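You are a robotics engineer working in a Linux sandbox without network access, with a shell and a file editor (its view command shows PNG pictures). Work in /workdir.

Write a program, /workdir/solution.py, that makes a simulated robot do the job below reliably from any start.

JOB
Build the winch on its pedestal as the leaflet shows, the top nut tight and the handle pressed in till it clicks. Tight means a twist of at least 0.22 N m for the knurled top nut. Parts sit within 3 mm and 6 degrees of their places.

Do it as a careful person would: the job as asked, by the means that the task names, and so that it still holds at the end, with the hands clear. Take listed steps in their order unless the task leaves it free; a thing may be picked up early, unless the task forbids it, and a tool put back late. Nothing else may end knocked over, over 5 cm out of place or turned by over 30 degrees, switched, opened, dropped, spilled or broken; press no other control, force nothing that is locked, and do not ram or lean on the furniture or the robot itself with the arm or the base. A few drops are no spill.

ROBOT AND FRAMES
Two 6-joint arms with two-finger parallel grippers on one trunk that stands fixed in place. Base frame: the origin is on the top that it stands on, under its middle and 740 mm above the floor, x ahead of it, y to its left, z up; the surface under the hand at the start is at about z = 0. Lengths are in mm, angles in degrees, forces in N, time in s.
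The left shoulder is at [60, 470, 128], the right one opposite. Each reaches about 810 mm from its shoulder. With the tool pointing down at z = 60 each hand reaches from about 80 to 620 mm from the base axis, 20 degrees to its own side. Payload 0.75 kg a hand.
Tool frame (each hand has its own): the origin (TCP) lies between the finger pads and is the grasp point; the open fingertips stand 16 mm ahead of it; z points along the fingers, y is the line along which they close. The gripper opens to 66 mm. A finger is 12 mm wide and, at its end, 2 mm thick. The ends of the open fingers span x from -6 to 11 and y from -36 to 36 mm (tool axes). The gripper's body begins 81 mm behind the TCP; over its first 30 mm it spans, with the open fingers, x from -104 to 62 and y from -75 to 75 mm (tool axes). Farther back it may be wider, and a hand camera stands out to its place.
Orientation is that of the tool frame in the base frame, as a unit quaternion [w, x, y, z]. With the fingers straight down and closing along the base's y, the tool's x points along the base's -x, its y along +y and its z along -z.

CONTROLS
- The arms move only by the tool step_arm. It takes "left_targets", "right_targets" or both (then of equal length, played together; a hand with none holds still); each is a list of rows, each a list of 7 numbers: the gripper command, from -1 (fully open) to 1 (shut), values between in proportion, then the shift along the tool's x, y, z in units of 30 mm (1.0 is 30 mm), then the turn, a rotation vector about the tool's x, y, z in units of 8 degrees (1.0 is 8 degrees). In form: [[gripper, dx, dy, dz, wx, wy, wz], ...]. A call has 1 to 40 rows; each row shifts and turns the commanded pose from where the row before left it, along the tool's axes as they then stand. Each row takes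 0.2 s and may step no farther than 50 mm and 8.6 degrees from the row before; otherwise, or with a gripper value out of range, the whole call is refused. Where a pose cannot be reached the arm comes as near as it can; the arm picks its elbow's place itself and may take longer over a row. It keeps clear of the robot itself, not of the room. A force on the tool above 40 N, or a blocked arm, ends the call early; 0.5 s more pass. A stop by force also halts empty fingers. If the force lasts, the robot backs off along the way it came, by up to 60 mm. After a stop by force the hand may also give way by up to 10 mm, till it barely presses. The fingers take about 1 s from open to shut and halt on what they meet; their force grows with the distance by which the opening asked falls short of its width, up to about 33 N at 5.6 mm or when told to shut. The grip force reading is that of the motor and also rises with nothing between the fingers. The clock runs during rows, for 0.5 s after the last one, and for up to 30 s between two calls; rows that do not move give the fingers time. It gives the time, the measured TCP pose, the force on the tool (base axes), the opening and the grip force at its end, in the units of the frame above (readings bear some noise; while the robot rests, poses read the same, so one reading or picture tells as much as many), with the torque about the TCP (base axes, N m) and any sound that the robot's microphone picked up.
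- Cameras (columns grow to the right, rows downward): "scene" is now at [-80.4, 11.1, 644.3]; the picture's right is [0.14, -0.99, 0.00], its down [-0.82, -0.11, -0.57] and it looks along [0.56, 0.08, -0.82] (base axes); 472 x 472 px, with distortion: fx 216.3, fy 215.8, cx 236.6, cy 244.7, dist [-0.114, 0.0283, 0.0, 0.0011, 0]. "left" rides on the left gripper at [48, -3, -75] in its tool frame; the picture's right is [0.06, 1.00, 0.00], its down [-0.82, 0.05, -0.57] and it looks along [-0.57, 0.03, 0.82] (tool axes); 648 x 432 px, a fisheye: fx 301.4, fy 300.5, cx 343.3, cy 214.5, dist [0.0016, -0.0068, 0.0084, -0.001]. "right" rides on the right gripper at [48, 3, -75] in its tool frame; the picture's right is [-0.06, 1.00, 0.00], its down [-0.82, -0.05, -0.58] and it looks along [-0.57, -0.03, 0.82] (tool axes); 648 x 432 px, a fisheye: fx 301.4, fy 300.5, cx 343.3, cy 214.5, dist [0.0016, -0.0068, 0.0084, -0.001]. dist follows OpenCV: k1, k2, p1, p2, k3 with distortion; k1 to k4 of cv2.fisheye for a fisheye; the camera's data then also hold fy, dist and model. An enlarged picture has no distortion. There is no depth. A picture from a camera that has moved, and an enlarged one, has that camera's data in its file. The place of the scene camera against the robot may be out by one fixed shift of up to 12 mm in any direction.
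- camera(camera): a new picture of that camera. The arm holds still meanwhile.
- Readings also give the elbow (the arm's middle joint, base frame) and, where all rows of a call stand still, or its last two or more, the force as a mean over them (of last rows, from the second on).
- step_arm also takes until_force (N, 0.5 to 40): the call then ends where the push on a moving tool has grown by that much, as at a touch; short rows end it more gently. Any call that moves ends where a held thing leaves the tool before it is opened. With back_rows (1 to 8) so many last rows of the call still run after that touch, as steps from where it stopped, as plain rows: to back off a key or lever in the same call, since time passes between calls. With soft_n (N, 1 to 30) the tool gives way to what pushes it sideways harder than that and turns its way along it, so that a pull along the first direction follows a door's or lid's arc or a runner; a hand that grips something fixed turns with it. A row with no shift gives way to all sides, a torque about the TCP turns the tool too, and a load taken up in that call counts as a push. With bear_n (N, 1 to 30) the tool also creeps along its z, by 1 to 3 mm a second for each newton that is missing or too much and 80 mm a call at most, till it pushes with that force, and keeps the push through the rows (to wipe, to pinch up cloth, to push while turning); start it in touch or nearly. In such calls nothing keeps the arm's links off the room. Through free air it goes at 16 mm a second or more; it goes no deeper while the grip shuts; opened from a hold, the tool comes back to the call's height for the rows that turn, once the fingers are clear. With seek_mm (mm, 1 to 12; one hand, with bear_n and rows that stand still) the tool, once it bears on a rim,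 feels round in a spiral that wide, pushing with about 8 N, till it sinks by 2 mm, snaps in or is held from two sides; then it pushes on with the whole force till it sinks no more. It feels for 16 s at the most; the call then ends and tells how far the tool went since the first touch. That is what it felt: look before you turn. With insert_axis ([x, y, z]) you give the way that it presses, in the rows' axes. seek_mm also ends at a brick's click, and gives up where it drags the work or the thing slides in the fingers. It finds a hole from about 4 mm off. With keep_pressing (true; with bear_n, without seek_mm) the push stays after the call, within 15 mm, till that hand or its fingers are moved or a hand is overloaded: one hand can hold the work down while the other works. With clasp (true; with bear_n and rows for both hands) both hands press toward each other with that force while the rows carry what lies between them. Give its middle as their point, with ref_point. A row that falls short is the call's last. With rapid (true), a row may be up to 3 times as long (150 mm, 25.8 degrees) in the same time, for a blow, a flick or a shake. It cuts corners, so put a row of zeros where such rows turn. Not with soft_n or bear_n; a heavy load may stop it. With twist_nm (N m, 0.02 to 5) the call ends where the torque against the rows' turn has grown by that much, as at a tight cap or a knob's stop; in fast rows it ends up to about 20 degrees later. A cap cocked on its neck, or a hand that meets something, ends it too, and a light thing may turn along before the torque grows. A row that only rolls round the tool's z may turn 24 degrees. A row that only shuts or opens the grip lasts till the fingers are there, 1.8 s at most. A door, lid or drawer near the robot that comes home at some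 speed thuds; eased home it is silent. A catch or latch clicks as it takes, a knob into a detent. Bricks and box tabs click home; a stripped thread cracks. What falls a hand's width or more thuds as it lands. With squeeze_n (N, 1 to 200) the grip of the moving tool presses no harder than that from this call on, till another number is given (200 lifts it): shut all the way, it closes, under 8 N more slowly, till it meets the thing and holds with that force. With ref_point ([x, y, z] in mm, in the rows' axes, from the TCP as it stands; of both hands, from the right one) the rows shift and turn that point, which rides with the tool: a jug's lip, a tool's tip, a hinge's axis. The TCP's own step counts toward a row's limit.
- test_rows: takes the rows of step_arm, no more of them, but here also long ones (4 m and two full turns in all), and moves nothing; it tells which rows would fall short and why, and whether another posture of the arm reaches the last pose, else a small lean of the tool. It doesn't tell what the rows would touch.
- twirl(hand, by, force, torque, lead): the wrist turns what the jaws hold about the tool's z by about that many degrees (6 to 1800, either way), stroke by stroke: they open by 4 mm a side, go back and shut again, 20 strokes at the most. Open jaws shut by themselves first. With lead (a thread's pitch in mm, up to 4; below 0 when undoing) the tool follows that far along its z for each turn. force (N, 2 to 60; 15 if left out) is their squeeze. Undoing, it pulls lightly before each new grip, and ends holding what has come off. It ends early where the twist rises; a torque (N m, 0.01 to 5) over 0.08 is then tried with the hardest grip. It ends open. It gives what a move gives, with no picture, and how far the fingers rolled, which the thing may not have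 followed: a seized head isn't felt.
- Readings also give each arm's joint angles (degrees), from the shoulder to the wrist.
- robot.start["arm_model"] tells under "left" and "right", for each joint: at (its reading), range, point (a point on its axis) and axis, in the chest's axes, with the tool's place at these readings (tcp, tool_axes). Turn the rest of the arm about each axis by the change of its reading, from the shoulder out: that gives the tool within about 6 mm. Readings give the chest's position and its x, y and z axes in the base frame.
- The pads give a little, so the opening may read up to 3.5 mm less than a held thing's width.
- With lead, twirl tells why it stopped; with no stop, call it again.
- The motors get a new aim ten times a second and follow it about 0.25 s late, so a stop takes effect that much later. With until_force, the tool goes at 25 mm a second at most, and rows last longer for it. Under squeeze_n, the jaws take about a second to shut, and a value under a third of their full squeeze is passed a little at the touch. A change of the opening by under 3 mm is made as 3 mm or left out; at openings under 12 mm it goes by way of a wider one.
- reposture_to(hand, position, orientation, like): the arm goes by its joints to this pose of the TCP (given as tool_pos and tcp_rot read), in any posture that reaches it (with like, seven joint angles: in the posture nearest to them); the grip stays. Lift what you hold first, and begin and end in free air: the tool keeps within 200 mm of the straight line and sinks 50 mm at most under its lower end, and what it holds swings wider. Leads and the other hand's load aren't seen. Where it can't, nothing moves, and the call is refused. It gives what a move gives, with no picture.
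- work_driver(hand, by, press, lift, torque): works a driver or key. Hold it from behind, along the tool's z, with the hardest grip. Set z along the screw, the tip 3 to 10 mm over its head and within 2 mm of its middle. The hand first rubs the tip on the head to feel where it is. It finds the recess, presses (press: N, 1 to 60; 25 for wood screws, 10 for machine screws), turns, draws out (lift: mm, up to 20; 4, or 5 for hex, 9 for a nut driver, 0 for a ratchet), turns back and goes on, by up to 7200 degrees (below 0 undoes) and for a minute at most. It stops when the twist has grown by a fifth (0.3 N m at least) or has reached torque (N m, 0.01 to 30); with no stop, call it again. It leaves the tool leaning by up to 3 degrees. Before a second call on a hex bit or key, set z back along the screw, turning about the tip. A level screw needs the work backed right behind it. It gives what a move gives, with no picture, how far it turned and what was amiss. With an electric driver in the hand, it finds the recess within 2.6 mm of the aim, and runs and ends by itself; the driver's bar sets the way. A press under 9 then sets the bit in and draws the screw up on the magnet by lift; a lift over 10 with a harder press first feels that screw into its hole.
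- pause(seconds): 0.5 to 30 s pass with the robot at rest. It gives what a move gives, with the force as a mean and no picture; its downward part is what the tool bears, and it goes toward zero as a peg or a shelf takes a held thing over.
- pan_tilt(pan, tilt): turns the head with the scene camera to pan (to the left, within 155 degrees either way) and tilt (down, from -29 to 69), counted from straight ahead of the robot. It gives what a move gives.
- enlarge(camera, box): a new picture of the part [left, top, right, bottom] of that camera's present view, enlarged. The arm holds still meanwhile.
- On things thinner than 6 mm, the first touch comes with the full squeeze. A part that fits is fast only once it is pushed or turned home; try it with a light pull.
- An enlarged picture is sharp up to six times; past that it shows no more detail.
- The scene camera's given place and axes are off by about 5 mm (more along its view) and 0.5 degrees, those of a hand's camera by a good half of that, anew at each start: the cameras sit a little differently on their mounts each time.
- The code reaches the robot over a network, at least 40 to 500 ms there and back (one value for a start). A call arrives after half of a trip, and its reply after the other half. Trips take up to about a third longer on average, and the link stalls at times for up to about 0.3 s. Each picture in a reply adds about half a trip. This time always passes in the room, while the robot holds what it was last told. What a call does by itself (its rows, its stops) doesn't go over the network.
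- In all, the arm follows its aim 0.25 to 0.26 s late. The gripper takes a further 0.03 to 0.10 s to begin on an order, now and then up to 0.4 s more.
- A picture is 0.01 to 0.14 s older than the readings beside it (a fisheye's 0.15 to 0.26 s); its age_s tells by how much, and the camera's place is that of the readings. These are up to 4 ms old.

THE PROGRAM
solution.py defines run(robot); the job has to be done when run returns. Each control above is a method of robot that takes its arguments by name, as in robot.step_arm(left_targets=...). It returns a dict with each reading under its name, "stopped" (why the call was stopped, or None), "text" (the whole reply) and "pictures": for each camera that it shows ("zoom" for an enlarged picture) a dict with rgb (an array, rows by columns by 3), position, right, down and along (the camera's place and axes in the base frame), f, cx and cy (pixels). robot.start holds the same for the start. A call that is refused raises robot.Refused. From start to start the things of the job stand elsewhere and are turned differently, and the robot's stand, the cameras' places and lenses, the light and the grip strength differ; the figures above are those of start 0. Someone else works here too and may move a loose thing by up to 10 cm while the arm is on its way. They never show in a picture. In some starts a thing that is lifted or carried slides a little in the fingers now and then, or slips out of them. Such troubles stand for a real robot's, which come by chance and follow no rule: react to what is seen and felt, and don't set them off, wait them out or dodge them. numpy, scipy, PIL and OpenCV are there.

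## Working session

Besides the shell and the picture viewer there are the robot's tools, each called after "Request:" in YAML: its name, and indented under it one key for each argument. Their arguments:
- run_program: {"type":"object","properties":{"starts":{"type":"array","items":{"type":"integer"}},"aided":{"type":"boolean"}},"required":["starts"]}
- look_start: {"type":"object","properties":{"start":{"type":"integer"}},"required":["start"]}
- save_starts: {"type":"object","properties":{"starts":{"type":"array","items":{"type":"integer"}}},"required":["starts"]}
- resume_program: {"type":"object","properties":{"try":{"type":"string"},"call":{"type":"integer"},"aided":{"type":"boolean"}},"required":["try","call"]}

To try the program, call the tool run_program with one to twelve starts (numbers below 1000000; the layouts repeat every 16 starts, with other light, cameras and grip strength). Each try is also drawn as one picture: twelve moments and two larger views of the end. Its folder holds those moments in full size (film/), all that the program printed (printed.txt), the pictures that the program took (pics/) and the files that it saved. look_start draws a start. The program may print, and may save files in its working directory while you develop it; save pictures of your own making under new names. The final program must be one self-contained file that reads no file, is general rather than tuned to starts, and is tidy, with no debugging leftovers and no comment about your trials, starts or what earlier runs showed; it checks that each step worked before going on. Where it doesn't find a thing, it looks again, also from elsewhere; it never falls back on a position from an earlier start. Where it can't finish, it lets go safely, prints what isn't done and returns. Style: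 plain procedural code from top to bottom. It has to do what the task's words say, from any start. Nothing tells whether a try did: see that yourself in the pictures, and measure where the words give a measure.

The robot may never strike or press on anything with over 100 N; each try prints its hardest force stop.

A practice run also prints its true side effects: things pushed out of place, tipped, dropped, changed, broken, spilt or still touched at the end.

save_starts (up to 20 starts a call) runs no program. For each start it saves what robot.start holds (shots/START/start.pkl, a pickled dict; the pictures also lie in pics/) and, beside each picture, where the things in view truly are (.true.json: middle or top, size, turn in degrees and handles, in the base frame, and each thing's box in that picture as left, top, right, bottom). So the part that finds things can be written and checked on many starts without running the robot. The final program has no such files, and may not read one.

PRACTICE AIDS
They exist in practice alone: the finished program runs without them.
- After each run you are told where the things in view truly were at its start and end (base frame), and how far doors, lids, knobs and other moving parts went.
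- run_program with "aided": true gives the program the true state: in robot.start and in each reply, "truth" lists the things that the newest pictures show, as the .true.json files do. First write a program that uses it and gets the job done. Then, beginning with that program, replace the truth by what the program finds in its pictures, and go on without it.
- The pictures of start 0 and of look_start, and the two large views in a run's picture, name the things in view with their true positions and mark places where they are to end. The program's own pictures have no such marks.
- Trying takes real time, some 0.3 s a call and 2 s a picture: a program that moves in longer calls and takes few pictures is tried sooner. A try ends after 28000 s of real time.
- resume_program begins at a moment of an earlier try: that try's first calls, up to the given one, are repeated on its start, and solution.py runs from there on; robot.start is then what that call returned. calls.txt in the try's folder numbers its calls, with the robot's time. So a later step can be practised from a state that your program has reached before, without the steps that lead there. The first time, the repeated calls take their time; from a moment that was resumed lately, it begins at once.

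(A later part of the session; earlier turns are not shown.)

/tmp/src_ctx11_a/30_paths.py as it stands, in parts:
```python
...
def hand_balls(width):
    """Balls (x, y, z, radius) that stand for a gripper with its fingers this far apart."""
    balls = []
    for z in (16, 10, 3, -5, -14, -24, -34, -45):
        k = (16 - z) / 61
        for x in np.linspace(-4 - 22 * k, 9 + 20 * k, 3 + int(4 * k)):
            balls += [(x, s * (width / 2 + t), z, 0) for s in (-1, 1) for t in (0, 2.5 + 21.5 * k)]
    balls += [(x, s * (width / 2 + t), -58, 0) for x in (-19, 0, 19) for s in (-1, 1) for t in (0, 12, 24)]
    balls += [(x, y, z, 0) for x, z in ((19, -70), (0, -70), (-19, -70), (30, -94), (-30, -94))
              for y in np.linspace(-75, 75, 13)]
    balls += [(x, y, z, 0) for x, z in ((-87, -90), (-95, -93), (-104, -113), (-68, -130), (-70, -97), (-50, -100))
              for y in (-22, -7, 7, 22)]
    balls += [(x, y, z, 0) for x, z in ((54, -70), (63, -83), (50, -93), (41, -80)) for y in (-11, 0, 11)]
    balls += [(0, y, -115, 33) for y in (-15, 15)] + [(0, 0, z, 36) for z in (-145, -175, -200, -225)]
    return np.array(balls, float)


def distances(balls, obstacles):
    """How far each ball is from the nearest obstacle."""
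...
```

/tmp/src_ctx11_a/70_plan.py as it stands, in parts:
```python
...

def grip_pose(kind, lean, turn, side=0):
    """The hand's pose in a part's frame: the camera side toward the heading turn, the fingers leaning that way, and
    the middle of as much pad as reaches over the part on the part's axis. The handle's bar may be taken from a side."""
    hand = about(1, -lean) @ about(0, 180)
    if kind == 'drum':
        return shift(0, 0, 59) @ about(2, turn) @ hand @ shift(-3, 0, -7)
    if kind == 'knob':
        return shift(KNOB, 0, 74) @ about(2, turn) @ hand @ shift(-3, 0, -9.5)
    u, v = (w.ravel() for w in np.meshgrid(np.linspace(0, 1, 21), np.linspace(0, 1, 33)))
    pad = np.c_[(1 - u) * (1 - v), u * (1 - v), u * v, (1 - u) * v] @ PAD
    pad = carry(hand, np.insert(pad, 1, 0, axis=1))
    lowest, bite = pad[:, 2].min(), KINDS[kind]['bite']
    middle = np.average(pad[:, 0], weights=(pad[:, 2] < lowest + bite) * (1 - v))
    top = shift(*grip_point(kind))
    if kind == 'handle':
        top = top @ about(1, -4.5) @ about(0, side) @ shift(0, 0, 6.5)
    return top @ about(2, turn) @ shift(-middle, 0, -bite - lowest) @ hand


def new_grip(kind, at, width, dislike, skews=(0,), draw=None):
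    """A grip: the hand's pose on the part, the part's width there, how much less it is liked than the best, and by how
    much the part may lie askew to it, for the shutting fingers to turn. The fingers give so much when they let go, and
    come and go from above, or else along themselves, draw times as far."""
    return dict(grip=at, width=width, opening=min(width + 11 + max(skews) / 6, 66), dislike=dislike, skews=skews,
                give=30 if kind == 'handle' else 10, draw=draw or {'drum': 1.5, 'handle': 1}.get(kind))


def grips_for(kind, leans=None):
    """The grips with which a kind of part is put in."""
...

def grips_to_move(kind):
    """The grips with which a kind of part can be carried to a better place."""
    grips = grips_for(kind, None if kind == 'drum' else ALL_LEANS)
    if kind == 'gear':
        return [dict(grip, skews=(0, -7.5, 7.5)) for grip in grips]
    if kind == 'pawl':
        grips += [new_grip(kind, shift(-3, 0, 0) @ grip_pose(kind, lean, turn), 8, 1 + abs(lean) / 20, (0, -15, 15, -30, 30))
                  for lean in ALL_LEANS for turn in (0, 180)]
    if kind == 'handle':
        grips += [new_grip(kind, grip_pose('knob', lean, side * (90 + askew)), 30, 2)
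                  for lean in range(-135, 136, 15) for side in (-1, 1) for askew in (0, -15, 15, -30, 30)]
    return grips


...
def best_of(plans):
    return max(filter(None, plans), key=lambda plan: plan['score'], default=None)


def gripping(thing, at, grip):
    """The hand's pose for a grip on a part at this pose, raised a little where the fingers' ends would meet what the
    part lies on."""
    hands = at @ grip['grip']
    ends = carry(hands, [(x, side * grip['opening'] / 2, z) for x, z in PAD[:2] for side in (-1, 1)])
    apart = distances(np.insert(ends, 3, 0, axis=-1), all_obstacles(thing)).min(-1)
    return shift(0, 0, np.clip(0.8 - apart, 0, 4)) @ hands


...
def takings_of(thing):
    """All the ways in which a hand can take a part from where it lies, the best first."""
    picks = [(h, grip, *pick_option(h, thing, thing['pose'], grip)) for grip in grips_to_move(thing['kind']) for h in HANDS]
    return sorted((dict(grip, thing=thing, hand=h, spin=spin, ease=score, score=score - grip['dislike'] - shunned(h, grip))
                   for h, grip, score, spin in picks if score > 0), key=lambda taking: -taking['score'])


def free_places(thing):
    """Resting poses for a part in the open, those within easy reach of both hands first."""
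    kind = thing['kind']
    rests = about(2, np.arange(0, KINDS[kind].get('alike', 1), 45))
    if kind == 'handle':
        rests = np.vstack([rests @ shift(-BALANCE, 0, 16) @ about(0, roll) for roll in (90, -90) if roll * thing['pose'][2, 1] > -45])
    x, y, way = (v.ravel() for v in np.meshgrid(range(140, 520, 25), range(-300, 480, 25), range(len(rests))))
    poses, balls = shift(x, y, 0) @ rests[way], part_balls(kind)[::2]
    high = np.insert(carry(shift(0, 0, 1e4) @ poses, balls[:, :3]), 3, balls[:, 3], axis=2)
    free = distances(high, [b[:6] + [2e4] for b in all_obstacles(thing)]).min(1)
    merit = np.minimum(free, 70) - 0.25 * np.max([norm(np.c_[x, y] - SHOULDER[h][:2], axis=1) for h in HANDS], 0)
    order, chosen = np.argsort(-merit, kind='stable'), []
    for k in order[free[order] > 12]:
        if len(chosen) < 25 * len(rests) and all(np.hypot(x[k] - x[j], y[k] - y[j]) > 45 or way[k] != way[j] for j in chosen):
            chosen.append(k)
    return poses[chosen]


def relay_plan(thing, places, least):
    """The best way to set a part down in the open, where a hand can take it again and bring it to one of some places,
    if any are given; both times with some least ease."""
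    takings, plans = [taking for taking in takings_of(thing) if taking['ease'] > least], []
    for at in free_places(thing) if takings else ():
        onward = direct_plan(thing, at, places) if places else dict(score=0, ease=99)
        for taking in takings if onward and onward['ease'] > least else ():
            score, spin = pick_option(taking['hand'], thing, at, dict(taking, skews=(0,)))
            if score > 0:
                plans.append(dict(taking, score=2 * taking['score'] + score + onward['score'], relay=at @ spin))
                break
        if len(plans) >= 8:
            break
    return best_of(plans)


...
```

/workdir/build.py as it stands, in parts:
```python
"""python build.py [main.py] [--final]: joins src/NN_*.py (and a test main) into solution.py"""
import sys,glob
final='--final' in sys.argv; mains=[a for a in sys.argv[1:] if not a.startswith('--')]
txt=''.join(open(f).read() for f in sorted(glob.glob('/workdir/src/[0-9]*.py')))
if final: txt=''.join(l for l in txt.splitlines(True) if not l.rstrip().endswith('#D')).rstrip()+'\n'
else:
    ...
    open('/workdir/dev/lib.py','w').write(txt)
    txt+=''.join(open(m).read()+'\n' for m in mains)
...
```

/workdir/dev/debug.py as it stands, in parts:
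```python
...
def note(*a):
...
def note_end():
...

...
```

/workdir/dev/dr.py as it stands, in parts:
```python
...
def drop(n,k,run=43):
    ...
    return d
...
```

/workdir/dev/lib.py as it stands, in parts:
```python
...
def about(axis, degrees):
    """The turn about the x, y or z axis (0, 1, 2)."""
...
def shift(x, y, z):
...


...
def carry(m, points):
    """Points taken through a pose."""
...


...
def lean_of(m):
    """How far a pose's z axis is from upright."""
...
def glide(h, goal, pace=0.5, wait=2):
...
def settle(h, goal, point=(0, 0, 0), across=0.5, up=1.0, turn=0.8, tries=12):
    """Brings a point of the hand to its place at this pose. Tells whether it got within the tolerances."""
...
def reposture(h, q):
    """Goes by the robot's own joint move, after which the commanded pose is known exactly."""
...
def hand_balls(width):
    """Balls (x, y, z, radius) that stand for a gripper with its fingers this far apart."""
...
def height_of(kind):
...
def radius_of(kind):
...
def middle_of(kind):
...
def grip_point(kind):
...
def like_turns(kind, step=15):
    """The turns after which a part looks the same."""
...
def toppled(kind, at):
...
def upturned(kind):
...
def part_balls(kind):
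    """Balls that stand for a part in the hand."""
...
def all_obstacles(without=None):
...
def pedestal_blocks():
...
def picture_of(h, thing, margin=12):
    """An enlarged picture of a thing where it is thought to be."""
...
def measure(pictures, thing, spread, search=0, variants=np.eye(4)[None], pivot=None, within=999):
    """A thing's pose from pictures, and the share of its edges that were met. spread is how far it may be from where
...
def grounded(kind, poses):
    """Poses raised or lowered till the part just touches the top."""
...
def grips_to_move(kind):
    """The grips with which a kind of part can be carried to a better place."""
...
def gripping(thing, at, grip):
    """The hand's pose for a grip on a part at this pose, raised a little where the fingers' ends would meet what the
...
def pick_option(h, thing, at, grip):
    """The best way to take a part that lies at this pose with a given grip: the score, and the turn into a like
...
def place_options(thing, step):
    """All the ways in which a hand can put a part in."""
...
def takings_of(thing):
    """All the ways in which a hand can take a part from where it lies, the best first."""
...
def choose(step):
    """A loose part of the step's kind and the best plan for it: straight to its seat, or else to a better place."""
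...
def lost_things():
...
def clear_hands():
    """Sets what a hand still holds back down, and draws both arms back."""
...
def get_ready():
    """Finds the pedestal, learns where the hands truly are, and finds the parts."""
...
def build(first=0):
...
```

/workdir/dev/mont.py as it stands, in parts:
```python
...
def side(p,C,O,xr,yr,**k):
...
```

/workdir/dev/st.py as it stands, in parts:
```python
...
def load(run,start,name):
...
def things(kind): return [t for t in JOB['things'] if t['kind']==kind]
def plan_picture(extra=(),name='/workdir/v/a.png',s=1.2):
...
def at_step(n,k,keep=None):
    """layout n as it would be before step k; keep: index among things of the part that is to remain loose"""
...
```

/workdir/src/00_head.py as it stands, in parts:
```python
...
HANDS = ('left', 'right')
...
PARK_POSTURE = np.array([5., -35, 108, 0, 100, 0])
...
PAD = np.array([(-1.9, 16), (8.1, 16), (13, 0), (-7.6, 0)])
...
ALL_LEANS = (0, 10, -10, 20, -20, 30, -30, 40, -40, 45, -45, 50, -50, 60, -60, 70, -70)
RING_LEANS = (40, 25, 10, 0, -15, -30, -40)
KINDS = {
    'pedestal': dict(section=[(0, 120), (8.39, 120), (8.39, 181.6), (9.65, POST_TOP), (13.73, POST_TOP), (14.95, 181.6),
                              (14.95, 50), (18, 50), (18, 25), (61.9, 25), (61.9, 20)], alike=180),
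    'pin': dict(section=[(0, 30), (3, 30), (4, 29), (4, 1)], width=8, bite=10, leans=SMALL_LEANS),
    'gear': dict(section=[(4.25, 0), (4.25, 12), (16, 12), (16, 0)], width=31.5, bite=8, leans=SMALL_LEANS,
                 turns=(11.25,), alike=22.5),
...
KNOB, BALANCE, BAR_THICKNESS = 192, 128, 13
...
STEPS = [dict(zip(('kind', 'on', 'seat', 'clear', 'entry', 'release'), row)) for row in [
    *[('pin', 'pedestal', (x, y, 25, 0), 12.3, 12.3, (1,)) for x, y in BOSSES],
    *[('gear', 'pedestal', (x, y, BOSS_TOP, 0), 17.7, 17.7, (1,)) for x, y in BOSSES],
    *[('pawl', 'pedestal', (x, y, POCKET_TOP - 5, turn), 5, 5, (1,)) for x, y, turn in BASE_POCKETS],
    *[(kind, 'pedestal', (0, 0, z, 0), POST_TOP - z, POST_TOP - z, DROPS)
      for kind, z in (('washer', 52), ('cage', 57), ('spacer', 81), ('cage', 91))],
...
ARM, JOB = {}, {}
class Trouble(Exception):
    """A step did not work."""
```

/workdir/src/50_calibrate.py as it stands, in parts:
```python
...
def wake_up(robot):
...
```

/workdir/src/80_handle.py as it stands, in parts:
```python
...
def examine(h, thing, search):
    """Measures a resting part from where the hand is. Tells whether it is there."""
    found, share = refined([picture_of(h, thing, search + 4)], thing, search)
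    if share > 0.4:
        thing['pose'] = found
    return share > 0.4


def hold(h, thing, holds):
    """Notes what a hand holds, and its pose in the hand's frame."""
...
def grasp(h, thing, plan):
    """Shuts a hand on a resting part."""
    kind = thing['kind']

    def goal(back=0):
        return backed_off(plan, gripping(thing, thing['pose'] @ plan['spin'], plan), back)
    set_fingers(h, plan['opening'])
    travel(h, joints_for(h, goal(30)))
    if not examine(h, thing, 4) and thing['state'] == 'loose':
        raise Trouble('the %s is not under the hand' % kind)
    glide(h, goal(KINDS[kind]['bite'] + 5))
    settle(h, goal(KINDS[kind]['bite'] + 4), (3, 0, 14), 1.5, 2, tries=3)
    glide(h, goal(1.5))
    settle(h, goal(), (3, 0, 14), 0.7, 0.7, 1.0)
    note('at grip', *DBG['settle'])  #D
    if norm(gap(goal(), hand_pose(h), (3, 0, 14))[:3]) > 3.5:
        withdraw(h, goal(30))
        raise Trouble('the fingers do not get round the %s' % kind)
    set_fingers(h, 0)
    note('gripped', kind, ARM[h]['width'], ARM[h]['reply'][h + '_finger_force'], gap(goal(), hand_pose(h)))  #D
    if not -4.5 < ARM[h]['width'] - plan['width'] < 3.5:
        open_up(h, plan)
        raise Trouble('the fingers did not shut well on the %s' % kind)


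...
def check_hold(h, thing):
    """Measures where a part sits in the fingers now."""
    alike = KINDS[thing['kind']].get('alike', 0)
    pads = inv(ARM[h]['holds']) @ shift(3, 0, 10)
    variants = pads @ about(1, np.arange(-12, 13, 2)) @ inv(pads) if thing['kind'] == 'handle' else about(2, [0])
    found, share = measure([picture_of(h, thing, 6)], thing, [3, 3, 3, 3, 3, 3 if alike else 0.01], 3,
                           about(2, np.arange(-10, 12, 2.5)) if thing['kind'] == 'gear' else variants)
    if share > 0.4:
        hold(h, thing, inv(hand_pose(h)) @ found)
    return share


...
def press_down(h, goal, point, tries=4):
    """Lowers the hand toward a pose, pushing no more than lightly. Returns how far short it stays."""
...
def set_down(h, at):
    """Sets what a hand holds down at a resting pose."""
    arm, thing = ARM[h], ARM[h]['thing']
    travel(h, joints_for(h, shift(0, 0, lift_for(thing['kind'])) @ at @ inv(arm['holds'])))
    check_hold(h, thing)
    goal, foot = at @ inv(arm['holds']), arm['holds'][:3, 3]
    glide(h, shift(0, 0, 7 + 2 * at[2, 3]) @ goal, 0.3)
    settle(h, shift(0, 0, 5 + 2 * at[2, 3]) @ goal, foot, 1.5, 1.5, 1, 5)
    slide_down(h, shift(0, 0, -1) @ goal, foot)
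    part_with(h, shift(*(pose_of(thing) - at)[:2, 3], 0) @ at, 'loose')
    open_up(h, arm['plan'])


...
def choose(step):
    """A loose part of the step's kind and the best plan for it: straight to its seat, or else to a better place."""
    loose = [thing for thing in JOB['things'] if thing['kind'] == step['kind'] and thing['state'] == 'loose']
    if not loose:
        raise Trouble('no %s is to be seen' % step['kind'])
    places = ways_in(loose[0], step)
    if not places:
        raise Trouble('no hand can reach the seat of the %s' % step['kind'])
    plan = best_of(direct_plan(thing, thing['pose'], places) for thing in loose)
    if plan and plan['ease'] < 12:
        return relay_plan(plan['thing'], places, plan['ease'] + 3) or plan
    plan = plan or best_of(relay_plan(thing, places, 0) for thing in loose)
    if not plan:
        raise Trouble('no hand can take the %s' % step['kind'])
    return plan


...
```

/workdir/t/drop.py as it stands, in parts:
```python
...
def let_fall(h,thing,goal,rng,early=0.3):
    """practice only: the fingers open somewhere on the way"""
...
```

```bash
cd /workdir && cat > /tmp/pl2.py <<'E'
exec(open('/workdir/dev/dr.py').read())
import time
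DBG['draw']=False; lib.note=lambda *a:None
res={}
for i in '01': res.update(pickle.load(open('/workdir/runs/anypose%s.pkl'%i,'rb')))
cases=[c for c in sorted(res) if res[c][2]]
if '/' in sys.argv[1]: cases=[tuple(map(int,a.split('/'))) for a in sys.argv[1:]]
else: cases=cases[int(sys.argv[1])::2]
for n,k in cases:
    d=drop(n,k); th=d['thing']; kind=th['kind']; at=res[n,k][0]
    if lean_of(at)<3 and at[2,3]<3 and os.environ.get('ODD'): continue
    for t in JOB['things']:
        if t['state']=='gone' or t['kind']==kind and t['state']=='loose': t['state']='lost'
    JOB['fixtures']=pedestal_blocks(); JOB['tried']=[]
    for h in HANDS: ARM[h].update(q=PARK_POSTURE.copy(),aim=PARK_POSTURE.copy(),width=66)
    th.update(pose=at,state='loose'); t0=time.time()
    step=STEPS[k]
    if step['on']=='drum' and not any(t['kind']=='drum' and t['state']=='built' for t in JOB['things']): step=STEPS[4]
    if kind=='pawl' and step['on']=='drum' and not place_options(th,step): step=STEPS[23-k]
    try:
        p=choose(step); g=p['grip']; r='%s lean %.0f ease %.0f %s'%(p['hand'],np.degrees(np.arctan2(g[2,0],-g[2,2])),p['ease'],'relay' if 'relay' in p else '')
    except Trouble as e: r='XXX '+str(e)+' takings %d'%len(takings_of(th))
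    if 'XXX' in r or lean_of(at)>3 or at[2,3]>3 or 'relay' in r: print(n,k,kind,(carry(at,middle_of(kind))-JOB['pedestal'][:3,3]).round(0),'tilt %.0f'%lean_of(at),r,'%.0fs'%(time.time()-t0),flush=True)
E
(OMP_NUM_THREADS=1 timeout 570 python /tmp/pl2.py 0 > /tmp/o2.txt 2>&1 &  OMP_NUM_THREADS=1 timeout 570 python /tmp/pl2.py 1 > /tmp/o3.txt 2>&1; wait; cat /tmp/o2.txt /tmp/o3.txt | sort -k3,3 -k1,1n)
```

```text
16 7 cage [ -58. -121.   15.] tilt 9 right lean -40 ease 16  1s
17 7 cage [ -2.  -1. 190.] tilt 16 right lean -40 ease 17  1s
17 9 cage [ -19. -256.   21.] tilt 90 right lean 45 ease 14  0s
18 9 cage [226. -86.  21.] tilt 89 right lean -60 ease 16 relay 4s
25 9 cage [-84. 186.  21.] tilt 90 left lean -60 ease 15 relay 4s
31 7 cage [ -1.  -3. 189.] tilt 16 right lean -40 ease 17  0s
19 13 deep jaw [145.  57.  17.] tilt 180 XXX no hand can take the deep jaw takings 0 0s
25 13 deep jaw [125. 177.  20.] tilt 4 left lean 40 ease 17  0s
26 13 deep jaw [ 34. 155.  36.] tilt 31 left lean 40 ease 17  0s
16 10 drum [-142.  260.   55.] tilt 103 left lean -80 ease 17  0s
17 15 flat jaw [-170.  -26.    8.] tilt 180 XXX no hand can take the flat jaw takings 0 0s
22 15 flat jaw [-443.  173.    8.] tilt 180 XXX no hand can take the flat jaw takings 0 0s
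31 15 flat jaw [-167.   10.    8.] tilt 180 XXX no hand can take the flat jaw takings 0 0s
16 2 gear [ -66. -306.    6.] tilt 0 right lean 0 ease 13 relay 1s
17 2 gear [ -80. -117.   16.] tilt 53 right lean 0 ease 16 relay 2s
18 2 gear [-1. 34. 42.] tilt 0 left lean -40 ease 15  0s
26 2 gear [ -91. -110.    6.] tilt 0 left lean 0 ease 13 relay 2s
31 3 gear [ 11. -98.  16.] tilt 48 right lean 30 ease 16  0s
16 11 pawl [ -90. -218.    3.] tilt 91 XXX no hand can take the pawl takings 0 2s
16 12 pawl [ 232. -243.    4.] tilt 92 XXX no hand can take the pawl takings 0 1s
16 4 pawl [ -56. -255.    7.] tilt 0 right lean 0 ease 16 relay 2s
16 5 pawl [  29. -259.    7.] tilt 0 right lean 0 ease 16 relay 2s
17 11 pawl [ 165. -170.    4.] tilt 88 XXX no hand can take the pawl takings 0 2s
17 12 pawl [169. -94.   4.] tilt 86 XXX no hand can take the pawl takings 0 2s
17 5 pawl [  -2. -170.    4.] tilt 87 XXX no hand can take the pawl takings 0 3s
18 11 pawl [ -20. -267.    7.] tilt 0 right lean 0 ease 16 relay 1s
18 12 pawl [-19. -96.   4.] tilt 86 XXX no hand can take the pawl takings 0 2s
25 11 pawl [111.   4.   7.] tilt 0 left lean 0 ease 16 relay 2s
25 4 pawl [-186. -209.    7.] tilt 0 right lean 0 ease 16 relay 2s
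25 5 pawl [-62. -76.  23.] tilt 90 XXX no hand can take the pawl takings 0 3s
26 11 pawl [-111. -254.    7.] tilt 0 right lean 0 ease 16 relay 1s
26 4 pawl [-158. -207.    4.] tilt 92 XXX no hand can take the pawl takings 0 2s
26 5 pawl [-197. -262.    3.] tilt 90 XXX no hand can take the pawl takings 0 2s
31 11 pawl [ -62. -146.    7.] tilt 0 right lean 0 ease 16 relay 1s
31 12 pawl [141. -73.   4.] tilt 88 XXX no hand can take the pawl takings 0 2s
31 4 pawl [158.  61.   4.] tilt 94 XXX no hand can take the pawl takings 0 2s
16 0 pin [ 0. 36. 39.] tilt 0 left lean -40 ease 15  0s
17 0 pin [113.  33.   4.] tilt 92 XXX no hand can take the pin takings 1 4s
17 1 pin [  12. -110.    4.] tilt 92 XXX no hand can take the pin takings 0 2s
18 0 pin [217. 120.   4.] tilt 91 XXX no hand can take the pin takings 0 2s
18 1 pin [  26. -137.    4.] tilt 90 XXX no hand can take the pin takings 3 6s
25 0 pin [-179.  159.    4.] tilt 92 XXX no hand can take the pin takings 1 5s
25 1 pin [-109. -382.    4.] tilt 93 XXX no hand can take the pin takings 3 9s
26 0 pin [103.  -2.   4.] tilt 93 XXX no hand can take the pin takings 0 1s
26 1 pin [ 47. -67.  24.] tilt 91 XXX no hand can take the pin takings 0 2s
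31 1 pin [  60. -105.    4.] tilt 87 XXX no hand can take the pin takings 0 1s
18 14 ring [-97.  34.  16.] tilt 27 right lean 10 ease 17  0s
19 14 ring [ -4.  -1. 131.] tilt 0 left lean 40 ease 17  0s
25 14 ring [-216.  176.   12.] tilt 19 left lean 40 ease 17  0s
25 8 spacer [  56. -369.   10.] tilt 15 right lean -40 ease 16  1s
26 8 spacer [ 279. -235.   20.] tilt 90 XXX no hand can take the spacer takings 0 1s
16 6 washer [ 114. -303.   13.] tilt 0 right lean 45 ease 9  1s
18 6 washer [ 110. -265.   14.] tilt 29 right lean -40 ease 9  1s
25 6 washer [ -0.   1. 182.] tilt 22 left lean 45 ease 17  1s
26 6 washer [ 117. -301.   14.] tilt 0 right lean 45 ease 12  1s
31 6 washer [  62. -121.    6.] tilt 9 right lean -40 ease 7  1s
```

```bash
cd /workdir && cat > /tmp/c.py <<'E'
exec(open('/workdir/dev/dr.py').read())
res={}
for i in '01': res.update(pickle.load(open('/workdir/runs/anypose%s.pkl'%i,'rb')))
def case(n,k):
    d=drop(n,k); th=d['thing']; kind=th['kind']; at=res[n,k][0]
    for t in JOB['things']:
        if t['state']=='gone' or t['kind']==kind and t['state']=='loose': t['state']='lost'
    JOB['fixtures']=pedestal_blocks(); JOB['tried']=[]
    for h in HANDS: ARM[h].update(q=PARK_POSTURE.copy(),aim=PARK_POSTURE.copy(),width=66)
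    th.update(pose=at,state='loose'); return th
if __name__=='__main__':
  for n,k in ((25,0),(16,11)):
    th=case(n,k); at=th['pose']; kind=th['kind']; print(at.round(2))
    for grip in grips_to_move(kind):
        g=grip['grip']; lean=np.degrees(np.arctan2(g[2,0],-g[2,2]))
        if abs(lean)<44: continue
        turns,skews=(v.ravel() for v in np.meshgrid(like_turns(kind,10),grip['skews'])); spins=about(2,turns+skews); spins=np.vstack([spins,upturned(kind)@spins])
        raw=at@spins@g; hands=gripping(th,at@spins,grip)
        low=carry(hands,hand_balls(grip['opening'])[:,:3])[...,2].min(1); b=low.argmax()
        print(kind,'w',grip['width'],'lean %.0f'%lean,'low %.1f raise %.1f'%(low[b],(hands-raw)[b,2,3]),'z axis',hands[b,:3,2].round(2),[round(pick_option(h,th,at,grip)[0]) for h in HANDS])
E
python /tmp/c.py
```

```text
[[  0.08  -0.99   0.1   88.38]
 [ -0.04   0.09   0.99 245.11]
 [ -1.    -0.09  -0.04   4.66]
 [  0.     0.     0.     1.  ]]
pin w 8 lean 45 low -0.4 raise 4.0 z axis [ 0.13  0.67 -0.73] [-53, -51]
pin w 8 lean -45 low -1.0 raise 4.0 z axis [ 0.13  0.67 -0.73] [-49, -55]
pin w 8 lean 50 low -0.3 raise 4.0 z axis [ 0.13  0.61 -0.79] [-50, -48]
pin w 8 lean -50 low -0.8 raise 4.0 z axis [ 0.13  0.61 -0.79] [-49, -58]
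pin w 8 lean 60 low 0.2 raise 4.0 z axis [ 0.12  0.46 -0.88] [-47, -99]
pin w 8 lean -60 low -0.4 raise 3.8 z axis [ 0.12  0.46 -0.88] [-46, -99]
pin w 8 lean 70 low 0.3 raise 3.4 z axis [ 0.11  0.3  -0.95] [7, -99]
pin w 8 lean -70 low -0.1 raise 3.3 z axis [ 0.11  0.3  -0.95] [-46, -99]
[[   0.97   -0.21    0.09  293.38]
 [  -0.09    0.      1.   -132.75]
 [  -0.21   -0.98   -0.02    3.56]
 [   0.      0.      0.      1.  ]]
pawl w 17 lean 45 low -4.3 raise 4.0 z axis [-0.21 -0.7  -0.68] [-50, -50]
pawl w 17 lean 45 low -4.1 raise 4.0 z axis [-0.09  0.71 -0.7 ] [-99, -50]
pawl w 17 lean -45 low -4.7 raise 4.0 z axis [-0.09  0.71 -0.7 ] [-99, -51]
pawl w 17 lean -45 low -5.0 raise 4.0 z axis [-0.21 -0.7  -0.68] [-53, -53]
pawl w 17 lean 50 low -4.4 raise 4.0 z axis [-0.22 -0.64 -0.74] [-50, -50]
pawl w 17 lean 50 low -4.2 raise 4.0 z axis [-0.11  0.64 -0.76] [-99, -50]
pawl w 17 lean -50 low -4.7 raise 4.0 z axis [-0.11  0.64 -0.76] [-99, -51]
pawl w 17 lean -50 low -5.0 raise 4.0 z axis [-0.22 -0.64 -0.74] [-53, -53]
pawl w 17 lean 60 low -4.1 raise 4.0 z axis [-0.23 -0.49 -0.84] [-50, -50]
pawl w 17 lean 60 low -3.8 raise 4.0 z axis [-0.14  0.5  -0.85] [-99, -50]
pawl w 17 lean -60 low -4.2 raise 4.0 z axis [-0.14  0.5  -0.85] [-99, -50]
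pawl w 17 lean -60 low -4.5 raise 4.0 z axis [-0.23 -0.49 -0.84] [-51, -51]
pawl w 17 lean 70 low -3.4 raise 4.0 z axis [-0.23 -0.34 -0.91] [-49, -49]
pawl w 17 lean 70 low -3.1 raise 4.0 z axis [-0.17  0.34 -0.92] [-99, -49]
pawl w 17 lean -70 low -3.3 raise 4.0 z axis [-0.17  0.34 -0.92] [-99, -49]
pawl w 17 lean -70 low -3.7 raise 4.0 z axis [-0.23 -0.34 -0.91] [-50, -50]
pawl w 8 lean 45 low -14.6 raise 4.0 z axis [ 0.58  0.65 -0.49] [-67, -67]
pawl w 8 lean 45 low -49.8 raise 4.0 z axis [-0.61  0.76 -0.23] [-99, -99]
pawl w 8 lean -45 low -51.0 raise 4.0 z axis [-0.61  0.76 -0.23] [-99, -99]
pawl w 8 lean -45 low -17.3 raise 4.0 z axis [ 0.58  0.65 -0.49] [-70, -70]
pawl w 8 lean 50 low -10.9 raise 4.0 z axis [ 0.62  0.58 -0.52] [-63, -61]
pawl w 8 lean 50 low -48.1 raise 4.0 z axis [-0.67  0.7  -0.24] [-99, -98]
pawl w 8 lean -50 low -49.2 raise 4.0 z axis [-0.67  0.7  -0.24] [-99, -99]
pawl w 8 lean -50 low -13.3 raise 4.0 z axis [ 0.62  0.58 -0.52] [-66, -63]
pawl w 8 lean 60 low -6.6 raise 4.0 z axis [ 0.68  0.43 -0.59] [-56, -54]
pawl w 8 lean 60 low -45.1 raise 4.0 z axis [-0.78  0.57 -0.27] [-99, -95]
pawl w 8 lean -60 low -45.9 raise 4.0 z axis [-0.78  0.57 -0.27] [-99, -96]
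pawl w 8 lean -60 low -6.9 raise 4.0 z axis [ 0.68  0.43 -0.59] [-58, -56]
pawl w 8 lean 70 low -6.1 raise 4.0 z axis [ 0.72  0.27 -0.64] [-52, -52]
pawl w 8 lean 70 low -42.6 raise 4.0 z axis [-0.86  0.41 -0.29] [-99, -93]
pawl w 8 lean -70 low -43.2 raise 4.0 z axis [-0.86  0.41 -0.29] [-99, -93]
pawl w 8 lean -70 low -6.3 raise 4.0 z axis [ 0.72  0.27 -0.64] [-53, -52]
```

```bash
cd /workdir && python - <<'E'
import sys; sys.path.insert(0,'dev'); from ed import *
sub('src/30_paths.py',"np.linspace(-4 - 22 * k, 9 + 20 * k, 3 + int(4 * k))","np.linspace(-2.5 - 23.5 * k, 8.5 + 20.5 * k, 3 + int(4 * k))")
cut('src/70_plan.py',"def grip_pose(","def new_grip(",'''def grip_pose(kind, lean, turn, side=0, lying=False):
    """The hand's pose in a part's frame: the camera side toward the heading turn, the fingers leaning that way, and
    the middle of as much pad as reaches over the part on the part's axis. The handle's bar may be taken from a side.
    A lying part is taken farther down its length, and with the fingers' ends no deeper than its underside."""
    hand = about(1, -lean) @ about(0, 180)
    if kind == 'drum':
        return shift(0, 0, 59) @ about(2, turn) @ hand @ shift(-3, 0, -7)
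    if kind == 'knob':
        return shift(KNOB, 0, 74) @ about(2, turn) @ hand @ shift(-3, 0, -9.5)
    u, v = (w.ravel() for w in np.meshgrid(np.linspace(0, 1, 21), np.linspace(0, 1, 33)))
    pad = np.c_[(1 - u) * (1 - v), u * (1 - v), u * v, (1 - u) * v] @ PAD
    pad = carry(hand, np.insert(pad, 1, 0, axis=1))
    lowest, bite = pad[:, 2].min(), min(height_of(kind) - 2, 19) if lying else KINDS[kind]['bite']
    middle = np.average(pad[:, 0], weights=(pad[:, 2] < lowest + bite) * (1 - v))
    if lying:
        deepest = (pad[:, 0] * np.sign(lean)).max() - (3 if kind == 'pawl' else radius_of(kind) - 1)
        middle = np.sign(lean) * max(middle * np.sign(lean), deepest)
    top = shift(*grip_point(kind))
    if kind == 'handle':
        top = top @ about(1, -4.5) @ about(0, side) @ shift(0, 0, 6.5)
    return top @ about(2, turn) @ shift(-middle, 0, -bite - lowest) @ hand


''')
cut('src/70_plan.py',"def grips_to_move(kind):","    if kind == 'gear':",'''def grips_lying(kind, leans):
    """The grips for a part that has toppled."""
    shape = KINDS[kind]
    skews = (0, -4, 4, -8, 8, -12, 12, -16, 16) if kind == 'pawl' else (0, -3, 3)
    return [new_grip(kind, grip_pose(kind, lean, turn, lying=True), shape['width'], 0, skews, 1)
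            for lean in leans for turn in shape.get('turns', (0,))]


def grips_to_move(kind, at):
    """The grips with which a kind of part can be carried from this pose to a better place."""
    if toppled(kind, at) and kind != 'drum':
        return grips_lying(kind, RIGHTING_LEANS + (75, -75, 90, -90, 105, -105))
    grips = grips_for(kind, None if kind == 'drum' else ALL_LEANS)
''')
sub('src/00_head.py',"RING_LEANS = (40","RIGHTING_LEANS = (40, -40, 45, -45, 50, -50, 55, -55, 60, -60)\nRING_LEANS = (40")
sub('src/70_plan.py',"grips_to_move(thing['kind']) for h in HANDS]","grips_to_move(thing['kind'], thing['pose'])\n             for h in HANDS]")
sub('src/70_plan.py',"""    ends = carry(hands, [(x, side * grip['opening'] / 2, z) for x, z in PAD[:2] for side in (-1, 1)])
    apart = distances(np.insert(ends, 3, 0, axis=-1), all_obstacles(thing)).min(-1)
    return shift(0, 0, np.clip(0.8 - apart, 0, 4)) @ hands""","""    ends = carry(hands, hand_balls(grip['opening'])[:12, :3])
    apart = distances(np.insert(ends, 3, 0, axis=-1), all_obstacles(thing)).min(-1)
    return shift(0, 0, np.clip(0.5 - apart, 0, 2 if toppled(thing['kind'], at.reshape(-1, 4, 4)[0]) else 4)) @ hands""")
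cut('src/70_plan.py',"def free_places(thing):","    x, y, way =",'''def free_places(thing, upright):
    """Resting poses for a part in the open, upright or as it lies, those within easy reach of both hands first."""
    kind, at = thing['kind'], thing['pose']
    rests = about(2, np.arange(0, KINDS[kind].get('alike', 1), 45))
    if kind == 'handle':
        rests = np.vstack([rests @ shift(-BALANCE, 0, 16) @ about(0, roll) for roll in (90, -90) if roll * at[2, 1] > -45])
    elif not upright:
        rests = grounded(kind, about(2, np.arange(0, 360, 45)) @ shift(*-carry(at, middle_of(kind))) @ at)
''')
sub('src/70_plan.py',"def relay_plan(thing, places, least):","def relay_plan(thing, places, least, upright=True):")
sub('src/70_plan.py',"free_places(thing) if","free_places(thing, upright) if")
sub('src/80_handle.py',"""    plan = plan or best_of(relay_plan(thing, places, 0) for thing in loose)
""","""    plan = plan or best_of(relay_plan(thing, places, 0, step['kind'] != 'spindle') for thing in loose)
    for thing in loose:
        if not plan and toppled(step['kind'], thing['pose']):
            righting = [dict(grip, hand=h, score=0) for grip in grips_lying(step['kind'], (50, -50)) for h in HANDS]
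            plan = relay_plan(thing, righting, 0, False)
""")
sub('src/80_handle.py',"return relay_plan(plan['thing'], places, plan['ease'] + 3) or plan","return relay_plan(plan['thing'], places, plan['ease'] + 3, step['kind'] != 'spindle') or plan")
E
python build.py; (ODD=1 OMP_NUM_THREADS=1 timeout 570 python /tmp/pl2.py 0 > /tmp/o2.txt 2>&1 &  ODD=1 OMP_NUM_THREADS=1 timeout 570 python /tmp/pl2.py 1 > /tmp/o3.txt 2>&1; wait; cat /tmp/o2.txt /tmp/o3.txt | sort -k3,3 -k1,1n | grep -v "jaw")
```

```text
2481 lines
16 7 cage [ -58. -121.   15.] tilt 9 right lean -40 ease 16  1s
17 7 cage [ -2.  -1. 190.] tilt 16 right lean -40 ease 17  1s
17 9 cage [ -19. -256.   21.] tilt 90 right lean 45 ease 14  0s
18 9 cage [226. -86.  21.] tilt 89 right lean -60 ease 15 relay 5s
25 9 cage [-84. 186.  21.] tilt 90 left lean -55 ease 16 relay 5s
31 7 cage [ -1.  -3. 189.] tilt 16 right lean -40 ease 17  0s
16 10 drum [-142.  260.   55.] tilt 103 left lean -80 ease 17  0s
17 2 gear [ -80. -117.   16.] tilt 53 right lean -40 ease 16 relay 2s
18 2 gear [-1. 34. 42.] tilt 0 left lean -40 ease 15  0s
31 3 gear [ 11. -98.  16.] tilt 48 right lean 30 ease 16  0s
16 11 pawl [ -90. -218.    3.] tilt 91 left lean -55 ease 8 relay 2s
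16 12 pawl [ 232. -243.    4.] tilt 92 right lean -50 ease 4 relay 2s
17 11 pawl [ 165. -170.    4.] tilt 88 XXX no hand can take the pawl takings 6 30s
17 12 pawl [169. -94.   4.] tilt 86 left lean 40 ease 7 relay 5s
17 5 pawl [  -2. -170.    4.] tilt 87 right lean 45 ease 8 relay 3s
18 12 pawl [-19. -96.   4.] tilt 86 XXX no hand can take the pawl takings 0 2s
25 5 pawl [-62. -76.  23.] tilt 90 right lean -55 ease 8 relay 4s
26 4 pawl [-158. -207.    4.] tilt 92 right lean -45 ease 8 relay 1s
26 5 pawl [-197. -262.    3.] tilt 90 right lean -55 ease 8 relay 2s
31 12 pawl [141. -73.   4.] tilt 88 right lean -55 ease 8 relay 1s
31 4 pawl [158.  61.   4.] tilt 94 left lean -55 ease 6 relay 2s
16 0 pin [ 0. 36. 39.] tilt 0 left lean -40 ease 15  0s
17 0 pin [113.  33.   4.] tilt 92 left lean 75 ease 9 relay 10s
17 1 pin [  12. -110.    4.] tilt 92 right lean -105 ease 9 relay 13s
18 0 pin [217. 120.   4.] tilt 91 right lean 40 ease 6 relay 3s
18 1 pin [  26. -137.    4.] tilt 90 right lean -55 ease 9 relay 3s
25 0 pin [-179.  159.    4.] tilt 92 left lean -60 ease 9 relay 3s
25 1 pin [-109. -382.    4.] tilt 93 right lean -60 ease 10 relay 4s
26 0 pin [103.  -2.   4.] tilt 93 left lean -90 ease 9 relay 8s
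26 1 pin [ 47. -67.  24.] tilt 91 left lean -105 ease 8 relay 11s
31 1 pin [  60. -105.    4.] tilt 87 right lean -60 ease 7 relay 3s
18 14 ring [-97.  34.  16.] tilt 27 left lean 40 ease 17  0s
19 14 ring [ -4.  -1. 131.] tilt 0 left lean 40 ease 17  0s
25 14 ring [-216.  176.   12.] tilt 19 left lean 40 ease 17  0s
25 8 spacer [  56. -369.   10.] tilt 15 right lean 45 ease 15  1s
26 8 spacer [ 279. -235.   20.] tilt 90 right lean 75 ease 4 relay 9s
16 6 washer [ 114. -303.   13.] tilt 0 right lean 45 ease 10  1s
18 6 washer [ 110. -265.   14.] tilt 29 right lean -40 ease 10  1s
25 6 washer [ -0.   1. 182.] tilt 22 left lean 45 ease 17  1s
26 6 washer [ 117. -301.   14.] tilt 0 right lean 45 ease 12  1s
31 6 washer [  62. -121.    6.] tilt 9 right lean -30 ease 8  1s
```

```bash
cd /workdir && python - <<'E'
import sys; sys.path.insert(0,'dev'); from ed import *
sub('src/70_plan.py','''def grips_to_move(kind, at):''','''def grips_endwise(kind):
    """The grips that take a toppled part by its two ends."""
    tips = -3 if kind in ('pin', 'pawl') else radius_of(kind) - 10
    hand = shift(tips, 0, height_of(kind) / 2) @ about(1, -90) @ about(2, -90) @ shift(-3, 0, -16)
    return [new_grip(kind, about(2, turn) @ hand, height_of(kind), 2, draw=1)
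            for turn in (range(0, 360, 10) if KINDS[kind].get('alike') == 360 else (0,)) if height_of(kind) < 40]


def grips_to_move(kind, at):''')
sub('src/70_plan.py',"(75, -75, 90, -90, 105, -105))","(75, -75, 90, -90, 105, -105)) + grips_endwise(kind)")
sub('src/70_plan.py',"dict(taking, skews=(0,)))","dict(taking, skews=(0,)) if upright else taking)")
E
python build.py; OMP_NUM_THREADS=1 timeout 570 python /tmp/pl2.py 17/11 18/12 17/0 26/0 26/8 26/1
```

```text
2489 lines
17 11 pawl [ 165. -170.    4.] tilt 88 right lean 75 ease 8 relay 10s
18 12 pawl [-19. -96.   4.] tilt 86 right lean 135 ease 9 relay 9s
17 0 pin [113.  33.   4.] tilt 92 left lean 75 ease 9 relay 11s
26 0 pin [103.  -2.   4.] tilt 93 left lean -90 ease 9 relay 9s
26 8 spacer [ 279. -235.   20.] tilt 90 right lean 135 ease 16 relay 9s
26 1 pin [ 47. -67.  24.] tilt 91 left lean -105 ease 8 relay 11s
```

```bash
cd /workdir && python - <<'E'
import sys; sys.path.insert(0,'dev'); from ed import *
sub('src/80_handle.py',"""    note('at grip', *DBG['settle'])  #D
""","""    if kind in ('pin', 'pawl') and toppled(kind, thing['pose']):
        press_down(h, shift(0, 0, -2) @ goal(), (3, 0, 14))
    note('at grip', *DBG['settle'])  #D
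""")
sub('src/80_handle.py',"""    goal, foot = at @ inv(arm['holds']), arm['holds'][:3, 3]
    glide(h, shift(0, 0, 7 + 2 * at[2, 3]) @ goal, 0.3)
    settle(h, shift(0, 0, 5 + 2 * at[2, 3]) @ goal, foot, 1.5, 1.5, 1, 5)
""","""    goal, foot, over = at @ inv(arm['holds']), arm['holds'][:3, 3], 37 if thing['kind'] == 'handle' else 5
    glide(h, shift(0, 0, over + 2) @ goal, 0.3)
    settle(h, shift(0, 0, over) @ goal, foot, 1.5, 1.5, 1, 5)
""")
cut('src/80_handle.py',"    alike = KINDS[thing['kind']].get('alike', 0)\n    pads","    if share > 0.4:\n        hold(",'''    kind, pads = thing['kind'], inv(ARM[h]['holds']) @ shift(3, 0, 10)
    swing = {'handle': 12, 'spindle': 40, 'drum': 12}.get(kind, 0)
    variants = about(2, np.arange(-10, 12, 2.5)) if kind == 'gear' else pads @ about(1, np.arange(-swing, swing + 1, 2)) @ inv(pads)
    found, share = measure([picture_of(h, thing, 6)], thing, [3, 3, 3, 3, 3, 3 if 'alike' in KINDS[kind] else 0.01], 3, variants)
''')
E
python build.py; cat > /tmp/d.py <<'E'
exec(open('/workdir/dev/st.py').read())
lib.note=lambda *a:None
for run,n,name,kind in ((39,5,'trouble648','gear'),(42,24,'trouble2670','handle')):
    load(run,n,name)
    for h in HANDS: ARM[h].update(q=PARK_POSTURE.copy(),aim=PARK_POSTURE.copy(),width=66)
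    JOB['tried']=[]
    for t in things(kind): print(kind,t['state'],t['pose'][:3,3].round(), len(takings_of(t)) if t['state']=='loose' else '')
    if kind=='gear': plan_picture(s=0.8)
E
python /tmp/d.py; (OMP_NUM_THREADS=1 python dev/dry.py 0 5 > /tmp/o2.txt 2>&1 & OMP_NUM_THREADS=1 python dev/dry.py 0 14; wait; cat /tmp/o2.txt)
```

```text
2490 lines
gear loose [ 552. -125.    0.] 0
gear built [379.  39.  37.] 
handle loose [141. -17.  -1.] 0
14 done 20 t 1414 cpu 72 relays ['pin', 'pawl', 'pawl', 'handle'] []
5 done 20 t 1443 cpu 75 relays ['pin', 'pawl', 'pawl', 'pawl', 'handle'] []
```

View /workdir/v/a.png

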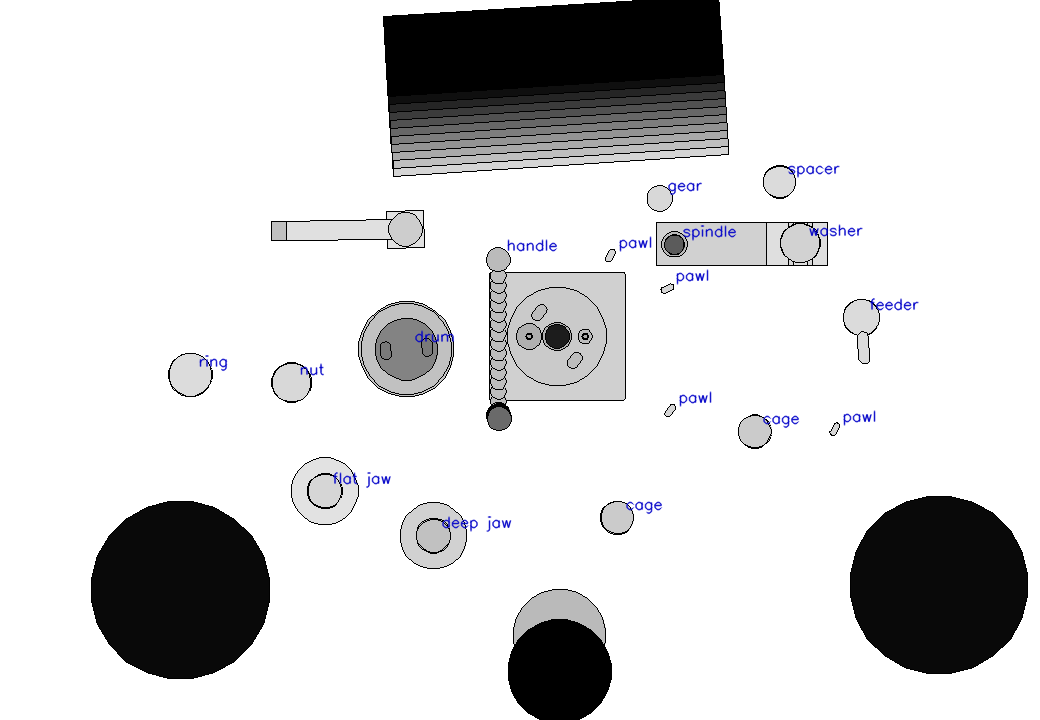

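```bash
cd /workdir && cat > t/m_rec.py <<'E'
def run(robot):
    global travel
    wake_up(robot)
    seed=int(abs(sum(robot.start['left_tool_pos']))*10); rng=np.random.default_rng(seed)
    P={'pin':.5,'pawl':.4,'cage':.5,'spindle':.8,'drum':.35,'handle':.35,'flat jaw':0,'deep jaw':.15,'feeder':.3}
    todo=[rng.random()<P.get(s['kind'],.2) for s in STEPS]; old=travel
    def travel(h,goal):
        th=ARM[h]['thing']
        if th and todo[JOB['done']]:
            todo[JOB['done']]=False
            if ARM[h]['adrift']: reposture(h,ARM[h]['aim'])
            let_fall(h,th,goal,rng,0.15); raise Trouble('the %s was let fall'%th['kind'])
        old(h,goal)
    get_ready(); failed=[]; first=0
    while first<20:
        try: build(first); break
        except (Trouble,robot.Refused) as e:
            k=JOB['done']; failed.append((k,STEPS[k]['kind'],str(e))); note('GAVE UP',k,str(e)); first=k+1
            if STEPS[k]['kind'] not in('pawl','gear','pin') : break
            for t in lost_things(): t['state']='gone'
            try: clear_hands()
            except Trouble: break
    try: clear_hands()
    except Trouble: pass
    print('failed',failed); note_end()
E
cat > /tmp/mc.py <<'E'
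exec(open('/workdir/dev/st.py').read())
import time
lib.note=lambda *a:None
rng=np.random.default_rng(int(sys.argv[1])); t0=time.time(); N=0
while time.time()-t0<float(sys.argv[2]):
    n=int(rng.integers(16)); k=int(rng.integers(20)); step=STEPS[k]; kind=step['kind']
    if kind in('washer','spindle'): continue
    at_step(n,k); th=things(kind); th=[t for t in th if t['state']=='loose']; t=th[rng.integers(len(th))]
    for o in th:
        if o is not t and step['on']!='drum' and kind!='pawl': pass
    a=rng.uniform(0,360); r=rng.uniform(40,100); at=shift(*r*about(2,a)[:2,0],0)@t['pose']
    if kind=='handle' and abs(at[2,1])<0.5: continue
    b=part_balls(kind); high=np.insert(carry(shift(0,0,1e4)@at,b[:,:3]),3,b[:,3],axis=1)
    if distances(high,[x[:6]+[2e4] for x in all_obstacles(t)]).min()<8: continue
    for o in th:
        if o is not t: o['state']='lost'
    t['pose']=at; N+=1
    if step['on']=='drum' and not place_options(t,step): step=STEPS[23-k]
    try: choose(step)
    except Trouble as e: print(N,n,k,kind,at[:2,3].round(),(at[:2,3]-JOB['pedestal'][:2,3]).round(),str(e),len(takings_of(t)),flush=True)
    except Exception as e: print(N,n,k,kind,repr(e)[:60],flush=True)
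print('total',N)
E
python build.py t/drop.py t/m_rec.py; (OMP_NUM_THREADS=1 nice python /tmp/mc.py 1 1500 > /tmp/mc1.txt 2>&1 &)
```

```text
2535 lines
```

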